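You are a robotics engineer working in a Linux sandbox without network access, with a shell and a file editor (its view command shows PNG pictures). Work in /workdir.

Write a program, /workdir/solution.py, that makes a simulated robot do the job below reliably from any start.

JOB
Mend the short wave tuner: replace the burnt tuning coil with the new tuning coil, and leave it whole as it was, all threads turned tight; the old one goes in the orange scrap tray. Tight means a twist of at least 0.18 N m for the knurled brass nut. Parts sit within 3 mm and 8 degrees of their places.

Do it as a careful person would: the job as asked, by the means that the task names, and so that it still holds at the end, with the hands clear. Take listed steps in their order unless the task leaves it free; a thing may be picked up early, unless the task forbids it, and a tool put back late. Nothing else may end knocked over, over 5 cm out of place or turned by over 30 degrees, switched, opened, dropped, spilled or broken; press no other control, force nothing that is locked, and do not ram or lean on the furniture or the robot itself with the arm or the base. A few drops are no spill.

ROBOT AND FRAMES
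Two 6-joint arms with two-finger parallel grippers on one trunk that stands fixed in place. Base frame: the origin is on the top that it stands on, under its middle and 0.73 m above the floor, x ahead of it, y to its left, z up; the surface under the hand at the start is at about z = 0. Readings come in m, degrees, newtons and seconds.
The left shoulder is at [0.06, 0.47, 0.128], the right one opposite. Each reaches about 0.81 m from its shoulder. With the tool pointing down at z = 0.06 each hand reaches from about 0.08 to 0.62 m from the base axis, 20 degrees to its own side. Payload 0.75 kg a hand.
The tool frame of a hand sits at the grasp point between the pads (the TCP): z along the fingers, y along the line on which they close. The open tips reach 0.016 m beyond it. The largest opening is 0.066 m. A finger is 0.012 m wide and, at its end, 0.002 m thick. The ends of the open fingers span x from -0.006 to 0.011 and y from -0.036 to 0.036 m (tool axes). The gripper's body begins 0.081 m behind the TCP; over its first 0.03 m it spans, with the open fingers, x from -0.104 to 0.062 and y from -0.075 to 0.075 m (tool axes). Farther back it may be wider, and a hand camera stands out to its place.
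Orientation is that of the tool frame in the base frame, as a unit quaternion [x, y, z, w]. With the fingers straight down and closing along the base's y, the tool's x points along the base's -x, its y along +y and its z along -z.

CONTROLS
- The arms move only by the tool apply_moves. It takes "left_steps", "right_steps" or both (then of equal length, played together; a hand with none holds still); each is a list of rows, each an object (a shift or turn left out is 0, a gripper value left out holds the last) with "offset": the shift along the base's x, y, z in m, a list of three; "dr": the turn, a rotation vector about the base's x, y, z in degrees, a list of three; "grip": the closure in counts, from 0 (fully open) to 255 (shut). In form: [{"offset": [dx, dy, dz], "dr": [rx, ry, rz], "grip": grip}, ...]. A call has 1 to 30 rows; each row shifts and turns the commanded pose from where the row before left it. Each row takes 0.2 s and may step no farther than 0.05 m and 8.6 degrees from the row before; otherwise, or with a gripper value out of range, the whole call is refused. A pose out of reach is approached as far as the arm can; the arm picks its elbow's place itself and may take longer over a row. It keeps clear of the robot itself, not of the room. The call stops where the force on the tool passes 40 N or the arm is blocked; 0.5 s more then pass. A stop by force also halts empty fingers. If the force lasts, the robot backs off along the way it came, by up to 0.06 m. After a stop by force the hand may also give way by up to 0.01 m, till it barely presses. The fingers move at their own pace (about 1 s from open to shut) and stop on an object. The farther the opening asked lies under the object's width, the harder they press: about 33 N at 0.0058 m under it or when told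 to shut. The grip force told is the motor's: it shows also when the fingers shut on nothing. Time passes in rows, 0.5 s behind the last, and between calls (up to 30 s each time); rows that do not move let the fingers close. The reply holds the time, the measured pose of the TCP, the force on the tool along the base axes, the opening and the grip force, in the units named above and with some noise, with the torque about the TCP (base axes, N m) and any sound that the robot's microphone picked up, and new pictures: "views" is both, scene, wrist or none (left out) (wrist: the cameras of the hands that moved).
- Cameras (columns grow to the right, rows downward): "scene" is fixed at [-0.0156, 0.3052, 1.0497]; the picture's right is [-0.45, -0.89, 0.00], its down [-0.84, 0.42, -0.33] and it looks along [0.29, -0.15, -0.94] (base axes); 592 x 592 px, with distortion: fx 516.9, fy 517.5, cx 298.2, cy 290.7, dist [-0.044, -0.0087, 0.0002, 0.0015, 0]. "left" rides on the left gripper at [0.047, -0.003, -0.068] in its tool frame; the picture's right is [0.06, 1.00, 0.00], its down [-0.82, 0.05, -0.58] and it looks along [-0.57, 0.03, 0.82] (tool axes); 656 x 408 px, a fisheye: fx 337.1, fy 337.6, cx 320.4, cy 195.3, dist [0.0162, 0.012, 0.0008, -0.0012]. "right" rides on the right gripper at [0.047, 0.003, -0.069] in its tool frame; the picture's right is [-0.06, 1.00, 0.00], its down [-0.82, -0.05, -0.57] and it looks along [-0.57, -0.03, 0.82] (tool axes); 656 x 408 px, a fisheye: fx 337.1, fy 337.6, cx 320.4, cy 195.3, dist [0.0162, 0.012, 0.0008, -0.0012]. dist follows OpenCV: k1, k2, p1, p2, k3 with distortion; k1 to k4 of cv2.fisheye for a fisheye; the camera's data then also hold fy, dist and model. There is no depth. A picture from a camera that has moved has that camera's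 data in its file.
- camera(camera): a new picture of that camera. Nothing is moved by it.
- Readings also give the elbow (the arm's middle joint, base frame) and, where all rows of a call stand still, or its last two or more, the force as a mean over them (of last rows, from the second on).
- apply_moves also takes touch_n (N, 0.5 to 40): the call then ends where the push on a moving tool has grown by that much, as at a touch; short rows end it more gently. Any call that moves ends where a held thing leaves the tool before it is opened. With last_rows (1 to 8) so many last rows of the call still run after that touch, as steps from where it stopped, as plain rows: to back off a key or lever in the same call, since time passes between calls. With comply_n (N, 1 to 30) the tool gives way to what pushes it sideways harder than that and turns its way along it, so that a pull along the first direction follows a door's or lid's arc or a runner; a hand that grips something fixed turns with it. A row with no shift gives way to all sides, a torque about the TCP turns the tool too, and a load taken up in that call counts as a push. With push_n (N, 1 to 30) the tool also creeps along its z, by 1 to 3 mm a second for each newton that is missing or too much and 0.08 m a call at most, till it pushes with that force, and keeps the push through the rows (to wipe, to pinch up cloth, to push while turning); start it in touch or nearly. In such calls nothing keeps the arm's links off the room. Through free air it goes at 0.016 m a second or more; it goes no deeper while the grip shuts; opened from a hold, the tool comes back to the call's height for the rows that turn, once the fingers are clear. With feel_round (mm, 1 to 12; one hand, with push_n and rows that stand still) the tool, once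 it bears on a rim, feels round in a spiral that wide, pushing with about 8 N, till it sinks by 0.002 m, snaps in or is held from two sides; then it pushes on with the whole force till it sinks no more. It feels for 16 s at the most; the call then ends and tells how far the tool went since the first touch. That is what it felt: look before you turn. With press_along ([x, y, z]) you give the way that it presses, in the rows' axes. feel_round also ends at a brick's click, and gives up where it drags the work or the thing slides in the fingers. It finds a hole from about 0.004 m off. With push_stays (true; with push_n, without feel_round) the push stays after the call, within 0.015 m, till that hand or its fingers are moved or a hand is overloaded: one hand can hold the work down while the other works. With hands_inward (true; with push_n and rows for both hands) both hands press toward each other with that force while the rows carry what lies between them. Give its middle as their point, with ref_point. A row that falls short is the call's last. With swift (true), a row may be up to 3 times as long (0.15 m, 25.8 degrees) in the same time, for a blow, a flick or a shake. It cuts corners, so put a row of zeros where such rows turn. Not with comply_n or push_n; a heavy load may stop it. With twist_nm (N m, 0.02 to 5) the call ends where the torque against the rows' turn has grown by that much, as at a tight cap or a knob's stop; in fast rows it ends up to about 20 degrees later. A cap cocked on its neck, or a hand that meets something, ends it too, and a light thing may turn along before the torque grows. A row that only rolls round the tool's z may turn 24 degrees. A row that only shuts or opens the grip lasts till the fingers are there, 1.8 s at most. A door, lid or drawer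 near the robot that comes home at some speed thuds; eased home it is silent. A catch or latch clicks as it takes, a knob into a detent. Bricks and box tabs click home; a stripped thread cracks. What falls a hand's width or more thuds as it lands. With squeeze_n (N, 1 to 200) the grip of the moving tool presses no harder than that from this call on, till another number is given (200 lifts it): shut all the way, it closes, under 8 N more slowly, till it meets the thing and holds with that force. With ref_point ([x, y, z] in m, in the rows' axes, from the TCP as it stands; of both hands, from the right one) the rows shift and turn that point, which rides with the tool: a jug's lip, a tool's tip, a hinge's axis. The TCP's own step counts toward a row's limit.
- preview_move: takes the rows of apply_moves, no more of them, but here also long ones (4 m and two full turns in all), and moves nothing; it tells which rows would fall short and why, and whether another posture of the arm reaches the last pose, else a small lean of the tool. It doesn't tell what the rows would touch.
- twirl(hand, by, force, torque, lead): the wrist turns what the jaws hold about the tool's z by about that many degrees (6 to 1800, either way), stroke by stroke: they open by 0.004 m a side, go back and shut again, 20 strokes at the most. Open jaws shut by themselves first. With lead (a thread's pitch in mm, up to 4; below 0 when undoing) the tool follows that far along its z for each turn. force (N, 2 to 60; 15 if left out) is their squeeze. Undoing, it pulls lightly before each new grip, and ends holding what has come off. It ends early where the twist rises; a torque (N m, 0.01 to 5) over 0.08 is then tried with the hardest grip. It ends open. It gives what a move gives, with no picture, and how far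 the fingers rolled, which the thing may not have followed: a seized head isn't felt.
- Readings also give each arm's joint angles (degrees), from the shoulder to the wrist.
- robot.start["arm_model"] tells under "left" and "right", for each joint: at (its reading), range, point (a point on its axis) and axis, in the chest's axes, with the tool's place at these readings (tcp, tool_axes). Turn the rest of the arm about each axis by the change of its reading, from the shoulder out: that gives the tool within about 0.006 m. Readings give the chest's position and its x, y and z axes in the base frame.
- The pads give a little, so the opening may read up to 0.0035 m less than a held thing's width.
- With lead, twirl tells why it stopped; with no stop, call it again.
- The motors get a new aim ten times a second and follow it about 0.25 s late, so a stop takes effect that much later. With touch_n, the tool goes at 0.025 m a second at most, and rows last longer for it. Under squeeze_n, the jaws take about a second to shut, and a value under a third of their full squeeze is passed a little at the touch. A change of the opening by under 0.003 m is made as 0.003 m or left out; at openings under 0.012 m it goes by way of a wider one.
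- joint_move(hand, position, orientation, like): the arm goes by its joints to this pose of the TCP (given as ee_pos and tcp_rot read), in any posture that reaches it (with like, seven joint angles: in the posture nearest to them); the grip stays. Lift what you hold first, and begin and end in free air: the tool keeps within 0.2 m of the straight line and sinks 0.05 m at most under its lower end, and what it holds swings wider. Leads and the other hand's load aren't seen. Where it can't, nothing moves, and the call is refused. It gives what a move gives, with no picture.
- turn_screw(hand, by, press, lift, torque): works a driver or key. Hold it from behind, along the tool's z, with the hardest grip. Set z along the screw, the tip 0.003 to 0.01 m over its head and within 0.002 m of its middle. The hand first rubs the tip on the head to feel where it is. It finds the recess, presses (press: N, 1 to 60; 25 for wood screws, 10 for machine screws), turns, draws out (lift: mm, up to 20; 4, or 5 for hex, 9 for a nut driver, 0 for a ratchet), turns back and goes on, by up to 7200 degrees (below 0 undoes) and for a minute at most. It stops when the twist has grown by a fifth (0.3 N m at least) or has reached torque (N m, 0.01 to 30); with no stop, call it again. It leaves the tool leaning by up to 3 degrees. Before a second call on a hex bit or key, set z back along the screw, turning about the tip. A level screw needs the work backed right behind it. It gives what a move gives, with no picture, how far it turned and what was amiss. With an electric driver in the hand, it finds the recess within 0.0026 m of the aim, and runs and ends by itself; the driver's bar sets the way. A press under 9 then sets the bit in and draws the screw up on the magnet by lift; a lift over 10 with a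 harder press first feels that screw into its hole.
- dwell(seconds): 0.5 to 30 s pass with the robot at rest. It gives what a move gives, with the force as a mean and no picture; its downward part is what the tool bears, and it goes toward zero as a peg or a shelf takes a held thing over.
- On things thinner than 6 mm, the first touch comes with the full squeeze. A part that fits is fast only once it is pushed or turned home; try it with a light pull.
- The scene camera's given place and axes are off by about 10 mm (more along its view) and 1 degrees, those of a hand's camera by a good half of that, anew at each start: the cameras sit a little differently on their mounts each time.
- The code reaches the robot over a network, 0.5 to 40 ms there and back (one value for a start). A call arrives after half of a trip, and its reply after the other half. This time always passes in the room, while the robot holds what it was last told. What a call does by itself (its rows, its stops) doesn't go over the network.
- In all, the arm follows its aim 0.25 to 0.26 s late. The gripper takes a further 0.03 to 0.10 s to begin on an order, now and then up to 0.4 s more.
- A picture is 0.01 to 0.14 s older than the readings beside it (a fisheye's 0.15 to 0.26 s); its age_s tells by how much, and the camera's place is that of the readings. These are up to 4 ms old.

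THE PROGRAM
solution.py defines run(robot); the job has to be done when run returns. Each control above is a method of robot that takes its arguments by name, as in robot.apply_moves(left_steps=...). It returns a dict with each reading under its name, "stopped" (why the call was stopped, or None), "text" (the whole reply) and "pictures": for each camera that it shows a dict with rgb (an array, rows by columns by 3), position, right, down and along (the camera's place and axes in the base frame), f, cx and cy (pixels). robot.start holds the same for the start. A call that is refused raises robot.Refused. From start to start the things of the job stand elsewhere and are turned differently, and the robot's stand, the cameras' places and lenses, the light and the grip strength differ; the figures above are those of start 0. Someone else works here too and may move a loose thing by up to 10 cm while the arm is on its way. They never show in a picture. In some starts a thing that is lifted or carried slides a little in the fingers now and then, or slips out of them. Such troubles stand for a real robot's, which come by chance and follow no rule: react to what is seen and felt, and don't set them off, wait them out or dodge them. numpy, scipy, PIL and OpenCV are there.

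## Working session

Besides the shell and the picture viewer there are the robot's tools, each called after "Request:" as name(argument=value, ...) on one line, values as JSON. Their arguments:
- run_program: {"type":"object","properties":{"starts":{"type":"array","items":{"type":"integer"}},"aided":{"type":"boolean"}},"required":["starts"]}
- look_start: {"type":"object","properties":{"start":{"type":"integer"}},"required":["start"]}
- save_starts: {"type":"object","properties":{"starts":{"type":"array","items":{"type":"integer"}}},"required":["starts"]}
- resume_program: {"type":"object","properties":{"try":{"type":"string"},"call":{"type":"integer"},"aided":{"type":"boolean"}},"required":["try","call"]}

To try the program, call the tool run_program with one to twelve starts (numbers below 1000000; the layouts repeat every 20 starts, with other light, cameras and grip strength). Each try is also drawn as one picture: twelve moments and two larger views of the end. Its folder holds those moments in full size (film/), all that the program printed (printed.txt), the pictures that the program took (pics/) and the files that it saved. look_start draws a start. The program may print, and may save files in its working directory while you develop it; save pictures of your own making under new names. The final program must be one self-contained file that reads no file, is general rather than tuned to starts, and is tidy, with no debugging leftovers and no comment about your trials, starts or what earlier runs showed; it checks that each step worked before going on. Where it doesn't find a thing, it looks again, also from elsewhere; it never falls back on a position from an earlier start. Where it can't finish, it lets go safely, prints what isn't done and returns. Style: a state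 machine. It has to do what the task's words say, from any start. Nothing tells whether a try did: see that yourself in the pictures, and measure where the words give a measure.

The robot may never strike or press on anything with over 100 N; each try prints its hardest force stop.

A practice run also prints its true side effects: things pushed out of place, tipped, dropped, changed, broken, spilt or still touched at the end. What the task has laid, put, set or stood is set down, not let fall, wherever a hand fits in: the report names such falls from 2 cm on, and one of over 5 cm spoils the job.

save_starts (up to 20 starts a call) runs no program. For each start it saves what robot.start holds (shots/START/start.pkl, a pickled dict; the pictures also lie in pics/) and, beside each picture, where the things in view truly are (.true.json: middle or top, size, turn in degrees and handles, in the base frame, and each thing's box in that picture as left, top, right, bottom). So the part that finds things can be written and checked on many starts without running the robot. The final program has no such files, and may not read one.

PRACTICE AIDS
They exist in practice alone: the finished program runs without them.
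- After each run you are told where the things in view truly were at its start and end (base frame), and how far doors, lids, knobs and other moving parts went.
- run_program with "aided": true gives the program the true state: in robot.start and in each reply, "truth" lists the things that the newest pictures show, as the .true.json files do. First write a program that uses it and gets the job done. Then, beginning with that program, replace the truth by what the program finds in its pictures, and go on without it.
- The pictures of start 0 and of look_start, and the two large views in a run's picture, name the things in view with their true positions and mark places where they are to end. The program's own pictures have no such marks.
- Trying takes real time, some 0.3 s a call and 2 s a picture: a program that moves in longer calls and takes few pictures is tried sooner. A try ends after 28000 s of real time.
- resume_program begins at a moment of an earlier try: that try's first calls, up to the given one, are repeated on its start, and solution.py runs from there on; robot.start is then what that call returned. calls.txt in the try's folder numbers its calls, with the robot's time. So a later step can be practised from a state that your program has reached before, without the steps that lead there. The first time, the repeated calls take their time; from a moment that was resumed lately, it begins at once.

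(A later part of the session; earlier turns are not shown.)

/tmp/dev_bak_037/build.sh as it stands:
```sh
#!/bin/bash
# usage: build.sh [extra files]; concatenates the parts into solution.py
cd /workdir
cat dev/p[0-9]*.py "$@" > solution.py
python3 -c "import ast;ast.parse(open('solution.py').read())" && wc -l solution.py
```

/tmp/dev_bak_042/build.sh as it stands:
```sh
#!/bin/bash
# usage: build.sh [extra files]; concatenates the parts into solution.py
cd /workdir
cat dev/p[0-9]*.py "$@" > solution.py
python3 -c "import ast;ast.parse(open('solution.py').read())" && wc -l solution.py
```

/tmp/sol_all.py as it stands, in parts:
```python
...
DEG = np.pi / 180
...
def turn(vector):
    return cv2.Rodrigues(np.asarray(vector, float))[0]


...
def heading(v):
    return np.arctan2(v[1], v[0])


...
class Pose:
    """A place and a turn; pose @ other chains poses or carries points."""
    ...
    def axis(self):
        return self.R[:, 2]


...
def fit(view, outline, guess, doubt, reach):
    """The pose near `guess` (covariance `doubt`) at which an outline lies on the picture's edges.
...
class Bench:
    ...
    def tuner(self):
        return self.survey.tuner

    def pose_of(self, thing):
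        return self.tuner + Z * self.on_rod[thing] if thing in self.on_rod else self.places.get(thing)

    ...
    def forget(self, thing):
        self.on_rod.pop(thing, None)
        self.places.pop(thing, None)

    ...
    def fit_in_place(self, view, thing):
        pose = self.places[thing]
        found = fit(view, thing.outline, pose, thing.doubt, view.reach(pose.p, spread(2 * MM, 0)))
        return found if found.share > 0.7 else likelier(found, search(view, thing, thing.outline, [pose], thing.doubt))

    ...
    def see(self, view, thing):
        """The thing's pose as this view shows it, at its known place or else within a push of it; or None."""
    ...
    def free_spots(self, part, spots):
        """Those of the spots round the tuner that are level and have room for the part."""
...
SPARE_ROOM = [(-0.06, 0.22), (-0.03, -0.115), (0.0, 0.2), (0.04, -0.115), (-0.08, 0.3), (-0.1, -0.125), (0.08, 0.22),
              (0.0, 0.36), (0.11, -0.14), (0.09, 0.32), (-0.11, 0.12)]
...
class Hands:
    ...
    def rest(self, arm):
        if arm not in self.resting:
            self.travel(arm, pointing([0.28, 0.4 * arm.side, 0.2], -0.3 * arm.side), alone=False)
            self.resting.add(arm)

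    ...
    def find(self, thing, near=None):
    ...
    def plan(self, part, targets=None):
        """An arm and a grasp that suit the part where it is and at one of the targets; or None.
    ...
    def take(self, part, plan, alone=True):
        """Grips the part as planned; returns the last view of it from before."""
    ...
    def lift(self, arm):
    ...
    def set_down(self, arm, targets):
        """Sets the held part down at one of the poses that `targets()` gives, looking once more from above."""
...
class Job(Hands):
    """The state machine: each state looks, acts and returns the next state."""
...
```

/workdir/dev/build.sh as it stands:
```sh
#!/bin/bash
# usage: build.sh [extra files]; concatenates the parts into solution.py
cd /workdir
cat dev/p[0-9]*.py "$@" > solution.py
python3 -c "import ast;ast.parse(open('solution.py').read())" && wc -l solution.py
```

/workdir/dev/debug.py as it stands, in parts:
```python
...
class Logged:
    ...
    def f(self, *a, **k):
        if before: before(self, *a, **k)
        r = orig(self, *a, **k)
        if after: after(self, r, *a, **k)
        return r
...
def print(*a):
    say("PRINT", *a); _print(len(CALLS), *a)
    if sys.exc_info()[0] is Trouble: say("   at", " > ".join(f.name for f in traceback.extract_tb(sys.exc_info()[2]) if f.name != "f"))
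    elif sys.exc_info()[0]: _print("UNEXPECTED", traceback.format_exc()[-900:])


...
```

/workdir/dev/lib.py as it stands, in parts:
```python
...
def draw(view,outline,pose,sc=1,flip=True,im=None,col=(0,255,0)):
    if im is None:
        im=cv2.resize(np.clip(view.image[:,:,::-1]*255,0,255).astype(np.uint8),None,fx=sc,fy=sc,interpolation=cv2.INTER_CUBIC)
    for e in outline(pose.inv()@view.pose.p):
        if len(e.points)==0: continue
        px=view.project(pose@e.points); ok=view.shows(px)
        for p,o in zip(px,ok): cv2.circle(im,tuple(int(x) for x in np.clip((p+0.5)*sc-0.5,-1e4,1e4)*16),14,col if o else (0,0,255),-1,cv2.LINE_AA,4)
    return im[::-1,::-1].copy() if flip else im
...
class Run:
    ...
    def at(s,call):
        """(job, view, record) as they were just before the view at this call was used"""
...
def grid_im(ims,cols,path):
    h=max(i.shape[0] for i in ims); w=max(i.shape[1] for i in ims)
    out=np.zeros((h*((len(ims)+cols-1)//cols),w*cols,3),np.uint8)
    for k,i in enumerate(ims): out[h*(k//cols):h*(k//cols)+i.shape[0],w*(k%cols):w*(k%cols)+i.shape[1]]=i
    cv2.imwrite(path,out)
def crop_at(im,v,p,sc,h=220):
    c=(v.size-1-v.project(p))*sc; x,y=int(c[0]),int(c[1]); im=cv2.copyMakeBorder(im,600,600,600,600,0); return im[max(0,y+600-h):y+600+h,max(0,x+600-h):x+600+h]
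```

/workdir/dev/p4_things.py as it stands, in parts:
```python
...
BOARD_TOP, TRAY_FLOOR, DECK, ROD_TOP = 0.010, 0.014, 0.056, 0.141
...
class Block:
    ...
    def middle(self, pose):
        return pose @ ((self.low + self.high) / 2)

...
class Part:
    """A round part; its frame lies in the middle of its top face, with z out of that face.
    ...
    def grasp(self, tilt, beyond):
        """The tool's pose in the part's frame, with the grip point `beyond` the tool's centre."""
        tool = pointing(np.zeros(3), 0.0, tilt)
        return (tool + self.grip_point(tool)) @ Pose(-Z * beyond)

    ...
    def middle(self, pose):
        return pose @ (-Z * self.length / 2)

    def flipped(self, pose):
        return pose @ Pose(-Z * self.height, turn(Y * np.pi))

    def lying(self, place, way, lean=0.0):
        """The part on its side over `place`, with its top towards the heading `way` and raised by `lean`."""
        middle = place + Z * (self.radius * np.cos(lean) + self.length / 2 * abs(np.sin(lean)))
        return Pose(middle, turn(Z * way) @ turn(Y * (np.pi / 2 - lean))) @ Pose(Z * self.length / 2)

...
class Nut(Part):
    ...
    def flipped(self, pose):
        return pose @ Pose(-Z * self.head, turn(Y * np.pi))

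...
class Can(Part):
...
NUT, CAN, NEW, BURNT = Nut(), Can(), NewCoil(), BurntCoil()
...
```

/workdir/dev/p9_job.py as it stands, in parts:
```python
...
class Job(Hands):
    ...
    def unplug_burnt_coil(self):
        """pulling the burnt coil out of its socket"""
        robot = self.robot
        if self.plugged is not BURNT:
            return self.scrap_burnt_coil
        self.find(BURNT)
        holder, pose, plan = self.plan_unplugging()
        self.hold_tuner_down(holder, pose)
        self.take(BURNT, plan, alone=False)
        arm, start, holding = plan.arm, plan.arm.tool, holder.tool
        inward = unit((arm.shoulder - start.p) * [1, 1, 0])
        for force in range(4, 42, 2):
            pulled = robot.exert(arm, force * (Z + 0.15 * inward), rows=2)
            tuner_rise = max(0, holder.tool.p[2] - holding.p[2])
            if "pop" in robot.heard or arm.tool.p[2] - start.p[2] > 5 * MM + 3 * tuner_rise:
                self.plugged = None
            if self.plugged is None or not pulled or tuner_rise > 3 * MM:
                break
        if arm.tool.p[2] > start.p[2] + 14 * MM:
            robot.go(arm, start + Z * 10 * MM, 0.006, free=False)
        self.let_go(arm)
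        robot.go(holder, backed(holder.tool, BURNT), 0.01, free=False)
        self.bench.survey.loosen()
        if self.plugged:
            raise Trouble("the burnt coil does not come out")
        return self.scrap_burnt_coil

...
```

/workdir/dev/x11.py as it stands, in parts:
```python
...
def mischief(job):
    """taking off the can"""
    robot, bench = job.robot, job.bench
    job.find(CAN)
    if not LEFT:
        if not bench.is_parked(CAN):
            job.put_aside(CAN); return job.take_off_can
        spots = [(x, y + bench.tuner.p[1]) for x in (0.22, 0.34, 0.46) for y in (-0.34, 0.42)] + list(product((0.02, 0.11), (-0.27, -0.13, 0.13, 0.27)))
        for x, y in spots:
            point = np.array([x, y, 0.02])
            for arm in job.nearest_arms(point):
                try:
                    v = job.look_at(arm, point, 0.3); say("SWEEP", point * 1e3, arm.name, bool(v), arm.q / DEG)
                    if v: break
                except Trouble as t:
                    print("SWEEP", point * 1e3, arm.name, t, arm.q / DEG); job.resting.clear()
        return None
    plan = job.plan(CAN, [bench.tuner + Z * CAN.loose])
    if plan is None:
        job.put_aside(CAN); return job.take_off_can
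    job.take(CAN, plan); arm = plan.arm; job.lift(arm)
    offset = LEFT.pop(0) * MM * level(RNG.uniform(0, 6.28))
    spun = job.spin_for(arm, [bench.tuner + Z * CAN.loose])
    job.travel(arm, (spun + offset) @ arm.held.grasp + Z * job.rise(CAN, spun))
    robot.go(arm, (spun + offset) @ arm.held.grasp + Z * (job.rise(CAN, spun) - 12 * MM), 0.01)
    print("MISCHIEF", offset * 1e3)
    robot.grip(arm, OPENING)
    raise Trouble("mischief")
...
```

```bash
cd /workdir/dev; export PYTHONPATH=.:$PYTHONPATH; cat > /tmp/t_f.py <<'E'
from lib import *
import lib
R=Run('042_start219'); ims=[]
for c in (413,419,460,466):
    job,view,v=R.at(c); b=job.bench; b.board=np.array([[0.2,b.tuner.p[1]-0.4],[0.53,b.tuner.p[1]+0.48]])
    b.forget(CAN)
    F=[]; pl=lib.plausible; lib.plausible=lambda f:(F.append(f),pl(f))[1]
    p=b.see(view,CAN); lib.plausible=pl
    print(c,F[-1].found,F[-1].share,CAN.middle(p)*1e3, {k.name:x.p*1e3 for k,x in b.places.items()})
    ims.append(draw(view,CAN.outline,p))
grid_im(ims,2,'/tmp/f.png')
E
python3 /tmp/t_f.py
```

```text
413 68 0.6017699115044248 [491.44  10.94  38.32] {'scrap tray': array([ 349.1, -330. ,    0. ]), 'new coil': array([368.45, 230.48,  26.55]), 'nut': array([ 163.35, -173.99,   13.52]), 'coil stand': array([343.12, 189.02,  -0.  ]), 'can': array([518.02,  35.17,  37.  ])}
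419 54 0.5454545454545454 [384.82 243.96  36.67] {'scrap tray': array([ 349.1, -330. ,    0. ]), 'new coil': array([368.45, 230.48,  26.55]), 'nut': array([ 163.35, -173.99,   13.52]), 'coil stand': array([343.12, 189.02,  -0.  ]), 'can': array([417.21, 259.65,  37.29])}
460 72 0.6371681415929203 [492.39  10.29  39.8 ] {'scrap tray': array([ 349.1, -330. ,    0. ]), 'new coil': array([368.45, 230.48,  26.55]), 'nut': array([ 163.35, -173.99,   13.52]), 'coil stand': array([341.3 , 188.45,  -0.  ]), 'can': array([519.73,  33.71,  39.39])}
466 54 0.54 [383.56 244.12  36.44] {'scrap tray': array([ 349.1, -330. ,    0. ]), 'new coil': array([368.45, 230.48,  26.55]), 'nut': array([ 163.35, -173.99,   13.52]), 'coil stand': array([341.3 , 188.45,  -0.  ]), 'can': array([415.8 , 260.13,  36.82])}
```

View /tmp/f.png

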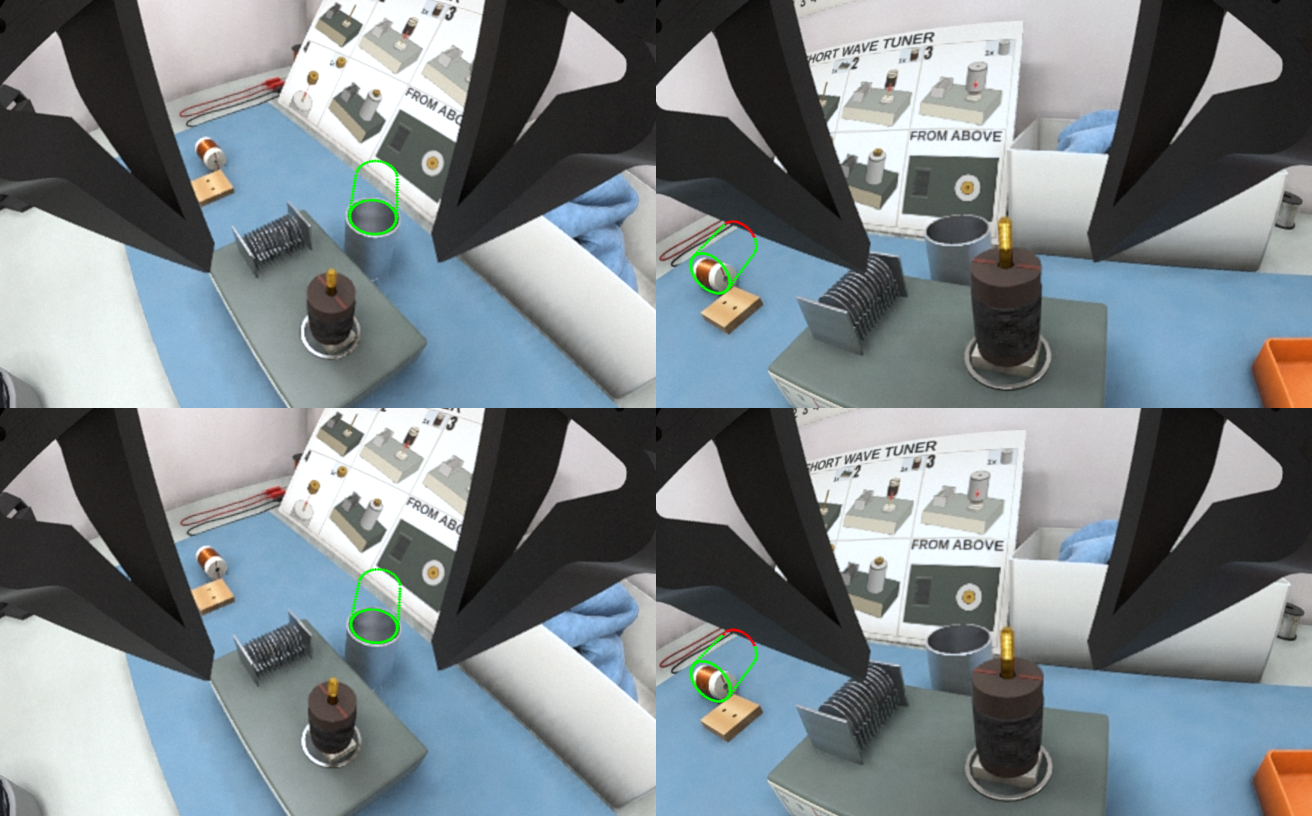

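```bash
cd /workdir/dev; export PYTHONPATH=.:$PYTHONPATH; cat > t_invplan.py <<'E'
"""can a can standing on its top be taken, at places round the tuner, and to what is it brought?"""
from lib import *
import time,multiprocessing as mp
cv2.setNumThreads(1)
R=Run('042_start219')
def work(a):
    x,y,old=a
    job,view,v=R.at(395); b=job.bench; b.board=np.array([[0.2,b.tuner.p[1]-0.4],[0.53,b.tuner.p[1]+0.48]])
    if old: Can.grip_point=Part.grip_point
    else: Can.grip_point=NEWGP
    p=b.tuner.p+[x,y,BOARD_TOP]; b.places[CAN]=Pose(p,turn(Y*np.pi))
    out=[]
    for name,room in zip(('stand','lie','inv'),job.rooms):
        pl=job.plan(CAN,room(CAN))
        if pl: return f"{name}:{pl.arm.name[0]}{round(np.arctan2(pl.grasp.axis[0],-pl.grasp.axis[2])/DEG)}"
    return 'NONE'
NEWGP=Can.grip_point
P=[(0.094,0.024),(0.094,-0.04),(0.094,0.1),(0.13,0.0),(-0.094,0.0),(-0.094,0.1),(0,-0.09),(0,0.17),(0.1,-0.15),(0.1,0.2)]
with mp.Pool(2) as pool:
    for old in (1,0):
        print('old' if old else 'new',pool.map(work,[(x,y,old) for x,y in P],1))
E
time python3 t_invplan.py
```

```text
old ['inv:r180', 'inv:r180', 'NONE', 'lie:r155', 'lie:r140', 'lie:l140', 'lie:r140', 'lie:l140', 'lie:r140', 'lie:l140']
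new ['lie:r155', 'lie:r140', 'lie:r155', 'lie:r-125', 'lie:r125', 'lie:l125', 'lie:r125', 'lie:l125', 'lie:r125', 'lie:l125']
real	0m18.912s
user	0m36.278s
sys	0m0.192s
```

```bash
cd /workdir/dev; export PYTHONPATH=.:$PYTHONPATH; time python3 t_false.py can 4
```

```text
multiprocessing.pool.RemoteTraceback: 
"""
Traceback (most recent call last):
  File "/workdir/dev/t_false.py", line 9, in work
    r=Run(run); out=[]
  File "/workdir/dev/lib.py", line 56, in __init__
    s.d=pickle.load(open(f'/workdir/runs/{path}/views.pkl','rb')); s.views=s.d['views']; s.calls=s.d['calls']
                    ~~~~^^^^^^^^^^^^^^^^^^^^^^^^^^^^^^^^^^^^^^^^
FileNotFoundError: [Errno 2] No such file or directory: '/workdir/runs/023_start15/views.pkl'
"""

The above exception was the direct cause of the following exception:

Traceback (most recent call last):
  File "/workdir/dev/t_false.py", line 29, in <module>
    with mp.Pool(2) as P: res=sum(P.map(work,RUNS,1),[])
                                  ~~~~~^^^^^^^^^^^^^
FileNotFoundError: [Errno 2] No such file or directory: '/workdir/runs/023_start15/views.pkl'

real	0m0.473s
user	0m0.583s
sys	0m0.082s
```

```bash
cd /workdir/dev; export PYTHONPATH=.:$PYTHONPATH; ls ../runs/*/views.pkl | awk -F/ '{print $3}' | tr '\n' ' '; df -h /workdir /tmp | tail -2; du -sh ../runs
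```

```text
012_start2 013_start0 013_start2 014_start0 014_start15 015_start0 029_start56 031_start61 031_start63 032_start100 032_start107 032_start108 032_start113 032_start119 032_start128 032_start129 032_start9 033_start101 033_start111 033_start112 033_start114 033_start115 033_start117 033_start122 033_start123 033_start125 033_start126 033_start130 033_start136 034_start101 034_start114 034_start124 034_start127 034_start130 034_start131 034_start135 034_start138 035_start115 035_start135 035_start137 035_start139 035_start141 035_start143 035_start155 035_start175 036_start200 036_start201 036_start202 036_start203 036_start204 036_start205 036_start206 036_start207 036_start208 036_start209 037_start210 037_start211 037_start212 037_start213 037_start214 037_start215 037_start216 037_start217 037_start218 037_start219 038_start203 038_start212 038_start213 038_start215 038_start218 041_start200 041_start202 041_start219 042_start200 042_start202 042_start219 /dev/vda        252G  9.1G   73G  12% /
/dev/vda        252G  9.1G   73G  12% /
7.3G	../runs
```

```bash
cd /workdir/dev; export PYTHONPATH=.:$PYTHONPATH; time timeout 560 python3 t_false.py can 4 036_start200 036_start203 036_start205 036_start208 037_start211 037_start214 037_start217 037_start219
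```

```text
('can', 'out', 'none') 25 
('can', 'out', 'ok') 1 [0.63 0.63 0.63]
('can', 'stand', 'none') 4 036_start200:254(0/0.0) 036_start205:210(0/0.0) 036_start208:308(0/0.0) 037_start219:221(0/0.0)
('can', 'stand', 'ok') 22 [0.65 0.71 0.77]
79 s
real	1m18.974s
user	2m32.306s
sys	0m0.687s
```

```bash
cd /workdir; dev/build.sh dev/debug.py; sed -n 285,296p runs/042_start219/calls.txt | cut -c1-160
```

```text
2414 solution.py
285 414.6 s apply_moves
286 415.7 s dwell
287 415.7 s camera
288 417.3 s apply_moves
289 418.6 s apply_moves
290 419.6 s apply_moves
291 420.7 s apply_moves
292 422.9 s apply_moves
293 424.0 s dwell
294 424.0 s camera
295 428.7 s apply_moves
296 429.8 s dwell
```

Request:
resume_program(try="042_start219", call=294, aided=true)

```text
start 219: the program crashed; ended at 424 s after 0 calls; force stops 0; side effects: none; picture: runs/043_start219/film.png
truly, at the start (base frame, m): screening can middle [0.345, -0.09, 0.092], turned -90.0 degrees; new tuning coil middle [0.364, 0.26, 0.026], turned 175.0 degrees; knurled brass nut middle [0.345, -0.09, 0.134], turned -90.0 degrees; orange scrap tray top [0.345, -0.33, 0.014], turned -90.0 degrees; tuner case middle [0.345, -0.05, 0.076], turned -90.0 degrees; orange scrap tray middle [0.345, -0.33, 0.025], turned -90.0 degrees; tuner repair board middle [0.365, -0.05, 0.01], turned -90.0 degrees; blue antistatic t-shirt middle [0.635, -0.168, 0.049], its own corners (two of the hem, then the upper outer ends) [[0.543, -0.176, 0.01], [0.645, -0.148, 0.007], [0.554, -0.296, 0.017], [0.567, -0.108, 0.006]], the middle of its top edge [0.743, -0.199, 0.01], 12% lying open; washing basket middle [0.643, -0.19, 0.06], turned -90.0 degrees; yellow measuring lead middle [0.462, -0.522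, 0.002]; tuner leaflet middle [0.645, 0.178, 0.133], turned -90.0 degrees; blue measuring lead middle [0.461, -0.575, 0.002]; yellow test plug middle [0.592, -0.508, 0.007], turned -90.0 degrees
truly, at the end (base frame, m): screening can middle [0.439, -0.026, 0.046], turned 63.0 degrees; new tuning coil middle [0.364, 0.26, 0.026], turned 173.0 degrees; knurled brass nut middle [0.161, -0.173, 0.007], turned -66.0 degrees; burnt tuning coil middle [0.345, -0.09, 0.088], turned -90.0 degrees; orange scrap tray top [0.345, -0.33, 0.014], turned -90.0 degrees; tuner case middle [0.345, -0.05, 0.076], turned -90.0 degrees; tuner repair board middle [0.365, -0.05, 0.01], turned -90.0 degrees; black measuring lead middle [0.461, 0.422, 0.002]; red measuring lead middle [0.461, 0.475, 0.002]; orange scrap tray middle [0.345, -0.33, 0.025], turned -90.0 degrees; blue antistatic t-shirt middle [0.635, -0.168, 0.049], its own corners (two of the hem, then the upper outer ends) [[0.543, -0.176, 0.01], [0.645, -0.148, 0.007], [0.554, -0.296, 0.017], [0.567, -0.108, 0.006]], the middle of its top edge [0.743, -0.199, 0.01], 12% lying open; washing basket middle [0.643, -0.19, 0.06], turned -90.0 degrees; black test plug middle [0.592, 0.408, 0.007], turned -90.0 degrees; black test plug middle [0.592, 0.436, 0.007], turned -90.0 degrees; red test plug middle [0.592, 0.461, 0.007], turned -90.0 degrees; red test plug middle [0.592, 0.489, 0.007], turned -90.0 degrees
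Traceback (most recent call last):
  File "solution.py", line 2407, in run
    job = Job(Logged(robot)); JOB.append(job)
  File "solution.py", line 1938, in __init__
    super().__init__(link)
    ~~~~~~~~~~~~~~~~^^^^^^
  File "solution.py", line 1582, in __init__
    self.robot = Robot(link)
                 ~~~~~^^^^^^
  File "solution.py", line 317, in __init__
    self.left, self.right = Arm("left", link.start), Arm("right", link.start)
                            ~~~^^^^^^^^^^^^^^^^^^^^
  File "solution.py", line 159, in __init__
    self.given_mount = self.chain(self.q)[0].inv() @ camera_pose(start["pictures"][name])
                                                                 ~~~~~~~~~~~~~~~~~^^^^^^
KeyError: 'left'
```

```bash
cd /workdir; diff -r /tmp/dev_bak_042 dev -x __pycache__ -x 't_*' | head -120; ls runs | tail -3
```

```text
diff -r -x __pycache__ -x 't_*' /tmp/dev_bak_042/p1_geometry.py dev/p1_geometry.py
27a28,31
> class NoWay(Trouble):
>     """An arm has no free way to a pose, and has not set out."""
> 
> 
diff -r -x __pycache__ -x 't_*' /tmp/dev_bak_042/p4_things.py dev/p4_things.py
48a49,53
> def is_hollow(colour):
>     """The inside of the can, which is less green than the tuner's case."""
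>     return (np.abs(blueness(colour) - 0.04) < 0.03) & (greenness(colour) < 0.005) & (brightness(colour) > 0.18)
> 
> 
139c144
<         self.name, self.colour, self.rounding, self.test = name, colour, rounding, test
---
>         self.name, self.colours, self.rounding, self.test = name, [colour], rounding, test
185a191,194
>     def grip_point(self, tool):
>         """Where on its axis the part is gripped by a tool that is turned like this in the part's frame."""
>         return -Z * self.grip_depth
> 
188c197,198
<         return pointing(-Z * self.grip_depth, 0.0, tilt) @ Pose(-Z * beyond)
---
>         tool = pointing(np.zeros(3), 0.0, tilt)
>         return (tool + self.grip_point(tool)) @ Pose(-Z * beyond)
212c222
<     name, colour = "nut", staticmethod(is_brass)
---
>     name, colours = "nut", [is_brass]
237c247
<     name, colour = "can", staticmethod(is_pale)
---
>     name, colours = "can", [is_pale, is_hollow]
240a251,254
>     def grip_point(self, tool):
>         from_the_mouth = tool.axis[2] > 0.5
>         return -Z * (self.height - self.grip_depth if from_the_mouth else self.grip_depth)
> 
261c275
<     name, colour = "new coil", staticmethod(is_orange)
---
>     name, colours = "new coil", [is_orange]
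273c287
<     name, colour = "burnt coil", staticmethod(is_burnt)
---
>     name, colours = "burnt coil", [is_burnt]
308,310c322,324
< def patches(view, thing):
<     """Pixels in the middle of patches that have the thing's colour, those of about its size first."""
<     mask = thing.colour(cv2.blur(view.image, (3, 3))).astype(np.uint8)
---
> def patches(view, thing, colour):
>     """Pixels in the middle of patches that have the colour, those of about the thing's size first."""
>     mask = colour(cv2.blur(view.image, (3, 3))).astype(np.uint8)
diff -r -x __pycache__ -x 't_*' /tmp/dev_bak_042/p5_survey.py dev/p5_survey.py
93c93
<         guesses = [guess for pixel in patches(view, TUNER)[:3] for guess in TUNER.rests(view, pixel, 0.0)]
---
>         guesses = [guess for pixel in patches(view, TUNER, is_case)[:3] for guess in TUNER.rests(view, pixel, 0.0)]
diff -r -x __pycache__ -x 't_*' /tmp/dev_bak_042/p7_bench.py dev/p7_bench.py
166c166
<         grip = grasp.inv() @ (-Z * part.grip_depth)
---
>         grip = grasp.inv() @ part.grip_point(grasp)
248,249c248,252
<         pixels = [pixel for pixel in patches(view, thing) if self.may_be_at(thing, view.at_height(pixel, 0.04))]
<         for pixel in pixels[:12]:
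---
>         pixels = []
>         for colour, most in zip(thing.colours, (12, 4)):
>             pixels += [pixel for pixel in patches(view, thing, colour)
>                        if self.may_be_at(thing, view.at_height(pixel, 0.04))][:most]
>         for pixel in pixels:
diff -r -x __pycache__ -x 't_*' /tmp/dev_bak_042/p8_hands.py dev/p8_hands.py
57c57,59
<         if not path or not self.robot.follow(arm, path, 0.03 if arm.held else 0.04):
---
>         if not path:
>             raise NoWay(f"the {arm.name} hand has no free way to where it has to go")
>         if not self.robot.follow(arm, path, 0.03 if arm.held else 0.04):
80c82,85
<                 self.travel(arm, pose)
---
>                 try:
>                     self.travel(arm, pose)
>                 except NoWay:
>                     continue
042_start202
042_start219
043_start219
```

```bash
cd /workdir; cat > dev/x12.py <<'E'


# ======================= experiment: can stood on its top near the tuner, then forgotten =======================
_unplug = Job.unplug_burnt_coil
LEFT = [(0.099, 0.024), (0.099, -0.04), (0.0, -0.1), (-0.099, 0.0)]
def mischief(job):
    """pulling the burnt coil out of its socket"""
    robot, bench = job.robot, job.bench
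    if not LEFT:
        return _unplug(job)
    job.find(CAN)
    targets = lambda: [Pose(bench.tuner @ np.array([*LEFT[0], BOARD_TOP]), turn(Y * np.pi))]
    plan = job.plan(CAN, targets())
    if plan is None and abs(bench.pose_of(CAN).axis[2]) < 0.7 and job.lain > 1:
        print("MISCHIEF skipped", LEFT.pop(0)); job.lain = 0
        return job.take_off_can
    if plan is None:
        job.lain += 1
        spots = bench.free_spots(CAN, SPARE_ROOM)
        homewards = [heading(min((arm.shoulder - spot for arm in robot.arms), key=norm)) for spot in spots]
        room = lambda: [CAN.lying(spot, home + way * DEG) for way in (180, 150, -150, 120, -120, 90, -90) for spot, home in zip(spots, homewards)]
        plan = job.plan(CAN, room())
        job.take(CAN, plan); job.lift(plan.arm); job.set_down(plan.arm, room)
        return job.unplug_burnt_coil
    job.take(CAN, plan); job.lift(plan.arm); job.set_down(plan.arm, targets)
    print("MISCHIEF", LEFT.pop(0)); job.lain = 0
    job.rest(plan.arm); bench.forget(CAN)
    return job.take_off_can
Job.unplug_burnt_coil = mischief; Job.lain = 0
E
dev/build.sh dev/debug.py dev/x12.py
```

```text
2443 solution.py
```

Request:
run_program(starts=[219,202,200], aided=true)

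```text
start 219: the program ran to its end; ended at 1616 s after 1216 calls; force stops 0; side effects: none; picture: runs/044_start219/film.png
truly, at the start (base frame, m): screening can middle [0.345, -0.09, 0.092], turned -90.0 degrees; new tuning coil middle [0.364, 0.26, 0.026], turned 175.0 degrees; knurled brass nut middle [0.345, -0.09, 0.134], turned -90.0 degrees; orange scrap tray top [0.345, -0.33, 0.014], turned -90.0 degrees; tuner case middle [0.345, -0.05, 0.076], turned -90.0 degrees; orange scrap tray middle [0.345, -0.33, 0.025], turned -90.0 degrees; tuner repair board middle [0.365, -0.05, 0.01], turned -90.0 degrees; blue antistatic t-shirt middle [0.635, -0.168, 0.049], its own corners (two of the hem, then the upper outer ends) [[0.543, -0.176, 0.01], [0.645, -0.148, 0.007], [0.554, -0.296, 0.017], [0.567, -0.108, 0.006]], the middle of its top edge [0.743, -0.199, 0.01], 12% lying open; washing basket middle [0.643, -0.19, 0.06], turned -90.0 degrees; yellow measuring lead middle [0.462, -0.522, 0.002]; tuner leaflet middle [0.645, 0.178, 0.133], turned -90.0 degrees; blue measuring lead middle [0.461, -0.575, 0.002]; yellow test plug middle [0.592, -0.508, 0.007], turned -90.0 degrees
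truly, at the end (base frame, m): screening can middle [0.346, -0.091, 0.092], turned -13.0 degrees; new tuning coil middle [0.346, -0.09, 0.088], turned 90.0 degrees; knurled brass nut middle [0.346, -0.09, 0.134], turned -32.0 degrees; burnt tuning coil middle [0.339, -0.328, 0.03], turned 180.0 degrees; orange scrap tray top [0.345, -0.33, 0.014], turned -90.0 degrees; orange scrap tray middle [0.345, -0.33, 0.025], turned -90.0 degrees; black measuring lead middle [0.461, 0.422, 0.002]; red measuring lead middle [0.461, 0.475, 0.002]; yellow measuring lead middle [0.462, -0.522, 0.002]; blue measuring lead middle [0.461, -0.575, 0.002]; black test plug middle [0.592, 0.408, 0.007], turned -90.0 degrees; black test plug middle [0.592, 0.436, 0.007], turned -90.0 degrees; red test plug middle [0.592, 0.461, 0.007], turned -90.0 degrees; red test plug middle [0.592, 0.489, 0.007], turned -90.0 degrees; yellow test plug middle [0.592, -0.508, 0.007], turned -90.0 degrees; yellow test plug middle [0.592, -0.536, 0.007], turned -90.0 degrees
234 Trouble in pulling the burnt coil out of its socket: the right hand cannot put the can down as it holds it
277 MISCHIEF (0.099, 0.024)
374 MISCHIEF (0.099, -0.04)
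444 MISCHIEF (0.0, -0.1)
510 MISCHIEF (-0.099, 0.0)
1208 After 6.1 turns the nut took 0.30 N m, and 0.35 in a new grip.
1216 The tuner is mended.

start 202: the program ran to its end; ended at 1768 s after 1293 calls; force stops 0; side effects: none; picture: runs/044_start202/film.png
truly, at the start (base frame, m): screening can middle [0.345, -0.04, 0.092], turned -90.0 degrees; new tuning coil middle [0.265, 0.208, 0.026], turned 176.0 degrees; knurled brass nut middle [0.345, -0.04, 0.134], turned -90.0 degrees; orange scrap tray top [0.345, -0.28, 0.014], turned -90.0 degrees; tuner case middle [0.345, 0.0, 0.076], turned -90.0 degrees; orange scrap tray middle [0.345, -0.28, 0.025], turned -90.0 degrees; tuner repair board middle [0.365, 0.0, 0.01], turned -90.0 degrees; tuner leaflet middle [0.645, 0.228, 0.133], turned -90.0 degrees; blue antistatic t-shirt middle [0.635, -0.118, 0.049], its own corners (two of the hem, then the upper outer ends) [[0.543, -0.126, 0.01], [0.645, -0.098, 0.007], [0.554, -0.246, 0.017], [0.567, -0.058, 0.006]], the middle of its top edge [0.743, -0.149, 0.01], 12% lying open; washing basket middle [0.643, -0.14, 0.06], turned -90.0 degrees; yellow measuring lead middle [0.462, -0.472, 0.002]
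truly, at the end (base frame, m): screening can middle [0.345, -0.041, 0.092], turned -89.0 degrees; new tuning coil middle [0.345, -0.041, 0.088], turned 91.0 degrees; knurled brass nut middle [0.345, -0.041, 0.134], turned -150.0 degrees; burnt tuning coil middle [0.34, -0.283, 0.03], turned 0.0 degrees; orange scrap tray top [0.345, -0.281, 0.014], turned -90.0 degrees; orange scrap tray middle [0.345, -0.281, 0.025], turned -90.0 degrees; black measuring lead middle [0.461, 0.472, 0.002]; yellow measuring lead middle [0.462, -0.472, 0.002]; red measuring lead middle [0.461, 0.525, 0.002]; blue measuring lead middle [0.461, -0.525, 0.002]; yellow test plug middle [0.592, -0.458, 0.007], turned -90.0 degrees; black test plug middle [0.592, 0.458, 0.007], turned -90.0 degrees; yellow test plug middle [0.592, -0.486, 0.007], turned -90.0 degrees; black test plug middle [0.592, 0.486, 0.007], turned -90.0 degrees; blue test plug middle [0.592, -0.511, 0.007], turned -90.0 degrees; red test plug middle [0.592, 0.511, 0.007], turned -90.0 degrees
210 Trouble in pulling the burnt coil out of its socket: the right hand cannot put the can down as it holds it
244 Trouble in pulling the burnt coil out of its socket: the right hand cannot put the can down as it holds it
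275 Trouble in pulling the burnt coil out of its socket: the right hand cannot put the can down as it holds it
320 MISCHIEF (0.099, 0.024)
328 Trouble in taking off the can: the can is not where it was
352 Trouble in taking off the can: the left hand cannot put the can down as it holds it
435 MISCHIEF (0.099, -0.04)
506 MISCHIEF (0.0, -0.1)
582 MISCHIEF (-0.099, 0.0)
594 Trouble in taking off the can: the can is not where it was
624 Trouble in taking off the can: the can is not where it was
1285 After 6.0 turns the nut took 0.34 N m, and 0.35 in a new grip.
1293 The tuner is mended.

start 200: the program ran to its end; ended at 1806 s after 1302 calls; force stops 0; side effects: none; picture: runs/044_start200/film.png
truly, at the start (base frame, m): screening can middle [0.345, 0.06, 0.092], turned -90.0 degrees; new tuning coil middle [0.284, 0.272, 0.026], turned -174.0 degrees; knurled brass nut middle [0.345, 0.06, 0.134], turned -90.0 degrees; orange scrap tray top [0.345, -0.18, 0.014], turned -90.0 degrees; tuner case middle [0.345, 0.1, 0.076], turned -90.0 degrees; tuner repair board middle [0.365, 0.1, 0.01], turned -90.0 degrees; orange scrap tray middle [0.345, -0.18, 0.025], turned -90.0 degrees; tuner leaflet middle [0.645, 0.328, 0.133], turned -90.0 degrees; blue antistatic t-shirt middle [0.635, -0.018, 0.049], its own corners (two of the hem, then the upper outer ends) [[0.543, -0.026, 0.01], [0.645, 0.002, 0.007], [0.554, -0.146, 0.017], [0.567, 0.042, 0.006]], the middle of its top edge [0.743, -0.049, 0.01], 12% lying open; washing basket middle [0.643, -0.04, 0.06], turned -90.0 degrees; yellow measuring lead middle [0.462, -0.372, 0.002]
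truly, at the end (base frame, m): screening can middle [0.344, 0.06, 0.092], turned 0.0 degrees; knurled brass nut middle [0.344, 0.06, 0.134], turned -64.0 degrees; burnt tuning coil middle [0.345, -0.18, 0.03], turned 0.0 degrees; orange scrap tray top [0.345, -0.18, 0.014], turned -90.0 degrees; blue measuring lead middle [0.461, -0.425, 0.002]; yellow measuring lead middle [0.462, -0.372, 0.002]; orange scrap tray middle [0.345, -0.18, 0.025], turned -90.0 degrees; black measuring lead middle [0.461, 0.572, 0.002]; tuner case middle [0.344, 0.1, 0.076], turned -90.0 degrees; red measuring lead middle [0.461, 0.625, 0.002]; blue test plug middle [0.592, -0.411, 0.007], turned -90.0 degrees; yellow test plug middle [0.592, -0.386, 0.007], turned -90.0 degrees; blue test plug middle [0.592, -0.439, 0.007], turned -90.0 degrees; yellow test plug middle [0.592, -0.358, 0.007], turned -90.0 degrees; tuner repair board middle [0.365, 0.1, 0.01], turned -90.0 degrees; tuner leaflet middle [0.645, 0.328, 0.133], turned -90.0 degrees
240 MISCHIEF (0.099, 0.024)
370 MISCHIEF (0.099, -0.04)
494 MISCHIEF (0.0, -0.1)
568 MISCHIEF (-0.099, 0.0)
778 Trouble in putting the can back: the can is not where it was
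788 Trouble in putting the can back: the can is not where it was
798 Trouble in putting the can back: the can is not where it was
1294 After 6.0 turns the nut took 0.29 N m, and 0.33 in a new grip.
1302 The tuner is mended.
```

```bash
cd /workdir; dev/L 044_start200 765 812 170; echo; dev/L 044_start202 320 356 170; echo;  dev/L 044_start202 582 630 170 | grep -v "exert\|settle\|feel"
```

```text
 765 !! ['heard: snap']
 765   exert [ -0.  -0. -24.] l w 30.1 up 28.0 tw -0.08 load [  0.1   1.2 118.4]
 766   exert [0. 0. 0.] l w 30.1 up 0.1 tw -0.09 load [  0.1   1.2 118.5]
 768 STATE put_on_can
 772   see scrap tray 51/0.77 [ 339.7 -183.9   -0. ]  err [-5.3 -3.9 -0. ] tilt 0/0
 772   see burnt coil 29/0.52 [ 338.4 -162.7   29.3]  err [ -6.8 -11.7   0.6] tilt 92/90
 772   see can 61/0.91 [259.9 -95.9  37. ]  err [-5.7 -3.1 -0.5] tilt 89/90
 775   see can 89/0.63 [259.9 -95.2  36.7]  err [-5.7 -2.4 -0.6] tilt 90/90
 775 plan can ('right', -55, array([  50.7,   20.2,  108. ,   41.5,   49.3, -106.8]))
 778   see can 72/0.66 [217.5 -37.9  37. ]  err [-5.  -2.8  0.5] tilt 91/90
 778 PRINT Trouble in putting the can back: the can is not where it was
 778    at run > put_on_can > lay_on > take > sight
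 778 STATE recover
 778 STATE put_on_can
 782   see scrap tray 57/0.84 [ 343.2 -183.6   -0. ]  err [-1.8 -3.6  0. ] tilt 0/0
 782   see burnt coil 33/0.53 [ 342.1 -214.4   27.7]  err [-1.9 -3.5 -3.2] tilt 88/90
 782   see can 61/0.91 [216.6 -37.9  36. ]  err [-5.8 -2.7 -0.6] tilt 91/90
 785   see can 87/0.62 [260.  -95.5  36.8]  err [-5.5 -2.7 -0.6] tilt 89/90
 785 plan can ('right', -55, array([  50.7,   20.1,  108. ,   41.4,   49.3, -106.7]))
 788   see can 73/0.67 [217.5 -38.2  36.9]  err [-5.  -3.1  0.4] tilt 91/90
 788 PRINT Trouble in putting the can back: the can is not where it was
 788    at run > put_on_can > lay_on > take > sight
 788 STATE recover
 788 STATE put_on_can
 792   see scrap tray 58/0.85 [ 343.6 -184.    -0. ]  err [-1.4 -4.   0. ] tilt 0/0
 792   see can 61/0.91 [216.9 -38.4  36. ]  err [-5.6 -3.3 -0.2] tilt 91/90
 795   see can 85/0.60 [260.  -95.3  36.7]  err [-5.6 -2.4 -0.6] tilt 89/90
 795 plan can ('right', 55, array([ 50.6,  20.1, 108. ,  41.6,  49.3,  73.2]))
 798   see can 42/0.82 [216.1 -36.3  43.4]  err [-6.9 -1.3  2.7] tilt 84/90
 798 PRINT Trouble in putting the can back: the can is not where it was
 798    at run > put_on_can > lay_on > take > sight
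 798 STATE recover
 798 STATE put_on_can
 802   see scrap tray 57/0.86 [ 343.1 -183.9   -0. ]  err [-1.9 -3.9  0. ] tilt 0/0
 802   see can 63/0.94 [216.2 -37.9  37.1]  err [-5.9 -2.4 -0.4] tilt 89/90
 805   see can 87/0.62 [259.7 -95.1  36.6]  err [-5.9 -2.3 -0.7] tilt 90/90
 805 plan can ('right', 55, array([ 50.6,  20.2, 108. ,  41.7,  49.3,  72.9]))
 808   see can 39/0.87 [259.8 -94.8  38. ]  err [-5.8 -2.   0.8] tilt 90/90
 810   settle 1 [0.4 0.2 0.8 0.5 1.  0.1]
 811 gripped r w 52.2 up -0.8 tw -0.00 load [ -78.3 -153.    36.9]

 320 PRINT MISCHIEF (0.099, 0.024)
 321 STATE take_off_can
 324   see coil stand 32/1.00 [340.9 236.9  -0. ]  
 324   see can 70/0.62 [440.5 -20.8  82.9]  err [-2.6 -0.8  1. ] tilt 2/180
 324 plan can ('right', 15, array([50.5, 39.4, 62.5, -0.9, 60.5,  9.6]))
 328   see can 68/0.62 [447.5 -20.2  10.1]  err [ 3.5 -1.   0.1] tilt 180/180
 328 PRINT Trouble in taking off the can: the can is not where it was
 328    at run > take_off_can > put_aside > take > sight
 328 STATE recover
 328 STATE take_off_can
 332   see new coil 121/0.77 [260.1 176.5  26.1]  err [ 1.4 -2.1  0. ] tilt 90/90
 332   see can 77/0.70 [446.7 -19.3  10.5]  err [ 3.3 -0.4  0.5] tilt 179/180
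 332 plan can None
 332 plan can ('left', 140, array([ 46.2,  37.7,  73.9,  28.6,  38.9, 129.4]))
 336   see can 82/0.69 [445.6 -23.3  10.5]  err [ 2.  -3.8  0.5] tilt 179/180
 339   settle 2 [-0.7 -0.3 -0.4  0.3  0.9 -0.6]
 340 gripped l w 52.6 up 0.1 tw -0.02 load [100.5  19.3  10.5]
 346   feel 7.0 True 6 l w 52.6 up -2.1 tw 0.03 load [101.   16.   19.6]
 349   hold True 3 68/0.88 change [-0.8  0.2 -1.2 -0.2 -1.7 -0.2] err [ 2.  -4.2  0.5] tilt 179/180
 352   hold True 8 42/0.55 change [21.4 -1.7  9.6  1.4 22.4  1.1] err [ 4.5 -5.  -8.5] tilt 112/91
 352 PRINT Trouble in taking off the can: the left hand cannot put the can down as it holds it
 352    at run > take_off_can > put_aside > park > set_down > spin_for
 352 STATE recover
 356   hold True 8 77/1.00 change [-22.5   1.7  -8.   -1.4 -21.8  -0.6] err [ 1.7 -3.1 -2. ] tilt 158/158
 356   see coil stand 33/0.94 [341.9 237.1   0. ]  

 582 PRINT MISCHIEF (-0.099, 0.0)
 584 STATE take_off_can
 587   see coil stand 32/1.00 [340.7 237.1  -0. ]  
 587   see can 0/0.00 None  
 591   see can 65/0.68 [241.5 -50.7  11.4]  err [ 1.  -2.8  1.3] tilt 177/180
 591 plan can None
 591 plan can ('right', -125, array([  49.6,   15.8,  119.1,   80.7,   42.1, -113.7]))
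 594   see can 35/0.74 [240.9 -49.1  82.4]  err [-0.4 -2.6  0.4] tilt 1/180
 594 PRINT Trouble in taking off the can: the can is not where it was
 594    at run > take_off_can > put_aside > take > sight
 594 STATE recover
 598   tuner True 1 141/0.91 rod moved in view [-0.  -0.2  1.6] err [ 1.7 -2.3  0. ] tilt 0/0
 602   tuner True 1 115/0.80 rod moved in view [ 3.7  8.1 -6.9] err [-2.5 -8.9  0. ] tilt 0/0
 605   tuner True 1 94/0.65 rod moved in view [ 2.   0.2 -3.1] err [-2.1 -7.6  0. ] tilt 0/0
 608   tuner True 1 108/0.85 rod moved in view [ 0.3 -0.6  2. ] err [-1.6 -6.9  0. ] tilt 0/0
 612   tuner True 1 145/0.77 rod moved in view [1.4 6.5 3.7] err [-2.4 -6.5  0. ] tilt 0/0
 615   tuner True 1 133/0.84 rod moved in view [-0.2  3.  -1.5] err [ 2.  -4.6  0. ] tilt 0/0
 618   tuner True 1 101/0.69 rod moved in view [ 0.6  0.4 -0.5] err [-1.2 -4.7  0. ] tilt 0/0
 618 STATE take_off_can
 621   see new coil 112/0.71 [260.  173.4  26.3]  err [ 1.6 -4.3  0.1] tilt 90/90
 621   see can 74/0.58 [241.3 -49.2  83.8]  err [-1.  -0.7  1.9] tilt 4/180
 621 plan can ('right', 0, array([ 65.4,  23.4,  88. ,   4.5,  65.2, -52.6]))
 624   see can 74/0.70 [238.7 -47.2  10.5]  err [-3.  -1.3  0.5] tilt 179/180
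 624 PRINT Trouble in taking off the can: the can is not where it was
 624    at run > take_off_can > put_aside > take > sight
 624 STATE recover
 624 STATE take_off_can
 628   see new coil 117/0.74 [259.9 175.2  26.1]  err [ 1.5 -2.5  0. ] tilt 90/90
 628   see can 69/0.69 [239.6 -48.6  10.1]  err [-1.5 -2.6  0.1] tilt 180/180
 628 plan can None
 628 plan can ('right', 125, array([ 84.5,  15.9, 121.4, -87. ,  41.8, -51.3]))
```

```bash
cd /workdir; cat dev/t_ends.py | head -30; python3 dev/t_ends.py 044
```

```text
"""montage: end view of each try, and the last hand picture that shows the new coil on the rod uncovered"""
import glob,sys,json,cv2,numpy as np
tiles=[]
for d in sorted(glob.glob(f'runs/{sys.argv[1]}_*')):
    end=cv2.imread(sorted(glob.glob(d+'/film/*.png'))[-1]); H,W=end.shape[:2]
    end=cv2.resize(end[int(H*.25):int(H*.68),int(W*.1):int(W*.96)],(320,160),interpolation=cv2.INTER_AREA)
    best=None
    txt=d
    for p in sorted(glob.glob(d+'/pics/*_[lr]*.png'),key=lambda p:int(p.split('/')[-1].split('_')[0])):
        j=json.load(open(p[:-4]+'.json')); im=cv2.imread(p)
        lay=int(d.split('start')[1])%20
        y={0:.1,1:.1,4:.1,8:.1,14:.1,16:.1,18:.1,7:.05,12:.05,5:-.05,15:-.05,17:-.05,19:-.05}.get(lay,0)-.04
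        v=np.array([.345,y,.095])-j['position']; c=np.array([v@j['right'],v@j['down'],v@j['along']])
        r=np.hypot(*c[:2]); th=np.arctan2(r,c[2]); u=np.array([j['cx'],j['cy']])+j['f']*th*c[:2]/r
        h=int(j['f']*.05/np.linalg.norm(v)); x0,y0=int(u[0]),int(u[1])
        if x0-h<0 or y0-h<0 or x0+h>im.shape[1] or y0+h>im.shape[0]: continue
        t=cv2.resize(im[y0-h:y0+h,x0-h:x0+h],(160,160),interpolation=cv2.INTER_CUBIC); f=t[40:120,40:120].astype(float)
        if ((f[...,2]>1.6*f[...,0]+10)&(f[...,2]>1.45*f[...,1])&(f[...,2]>60)).mean()>.05: best=t
    t=np.hstack([end,best if best is not None else np.zeros((160,160,3),np.uint8)])
    cv2.putText(t,d.split('start')[1],(3,155),0,.5,(0,0,255),1,cv2.LINE_AA); tiles.append(t)
while len(tiles)%2: tiles.append(0*tiles[0])
cv2.imwrite('/tmp/ends.png',np.vstack([np.hstack(tiles[i:i+2]) for i in range(0,len(tiles),2)]))
```

```bash
cd /workdir/dev; export PYTHONPATH=.:$PYTHONPATH; cat > /tmp/t_g.py <<'E'
from lib import *
ims=[]
for run,calls in (('044_start200',(772,775,778,798,808)),('044_start202',(324,328,594,621,624))):
    R=Run(run)
    for c in calls:
        job,view,v=R.at(c); b=job.bench
        t=[x for x in v['truth'] if x['name']=='screening can'][0]
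        pose=b.places.get(CAN) or Pose(np.array(t['centre'])+Z*0.036)
        f=b.fit_in_place(view,CAN) if CAN in b.places else fit(view,CAN.outline,pose,CAN.doubt,12)
        g=fit(view,CAN.outline,CAN.flipped(f.pose),CAN.doubt,7)
        print(run,c,t['tilt'],t.get('turn'),{k:x for k,x in t.items() if k not in('name','box')} if c==772 else '',f.pose.axis,f.found,round(f.share,2),'| flipped',g.found,round(g.share,2))
        im=cv2.resize(np.clip(view.image[:,:,::-1]*255,0,255).astype(np.uint8),None,fx=2,fy=2,interpolation=cv2.INTER_CUBIC)[::-1,::-1].copy()
        ims.append(crop_at(im,view,np.array(t['centre']),2,190))
grid_im(ims,5,'/tmp/g.png')
E
python3 /tmp/t_g.py
```

```text
044_start200 772 90 None {'centre': [0.244, -0.064, 0.037], 'size': [0.052, 0.053, 0.072], 'yaw': -143.0, 'tilt': 90, 'foot_top_z': [0.001, 0.073]} [ 0.6  -0.8   0.01] 61 0.91 | flipped 62 0.93
044_start200 775 90 None  [ 0.6  -0.8   0.01] 89 0.63 | flipped 54 0.49
044_start200 778 90 None  [ 0.6 -0.8  0. ] 76 0.55 | flipped 72 0.66
044_start200 798 90 None  [ 0.58 -0.81 -0.07] 37 0.73 | flipped 42 0.82
044_start200 808 90 None  [ 0.6  -0.8   0.01] 39 0.87 | flipped 37 0.82
044_start202 324 180 None  [ 0.04 -0.03  1.  ] 68 0.6 | flipped 76 0.67
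044_start202 328 180 None  [-0.    0.02  1.  ] 59 0.44 | flipped 58 0.56
044_start202 594 180 None  [ 0.   -0.02 -1.  ] 31 0.66 | flipped 31 0.65
044_start202 621 180 None  [ 0.04 -0.07  1.  ] 74 0.58 | flipped 67 0.53
044_start202 624 180 None  [ 0.   -0.05  1.  ] 56 0.42 | flipped 64 0.62
```

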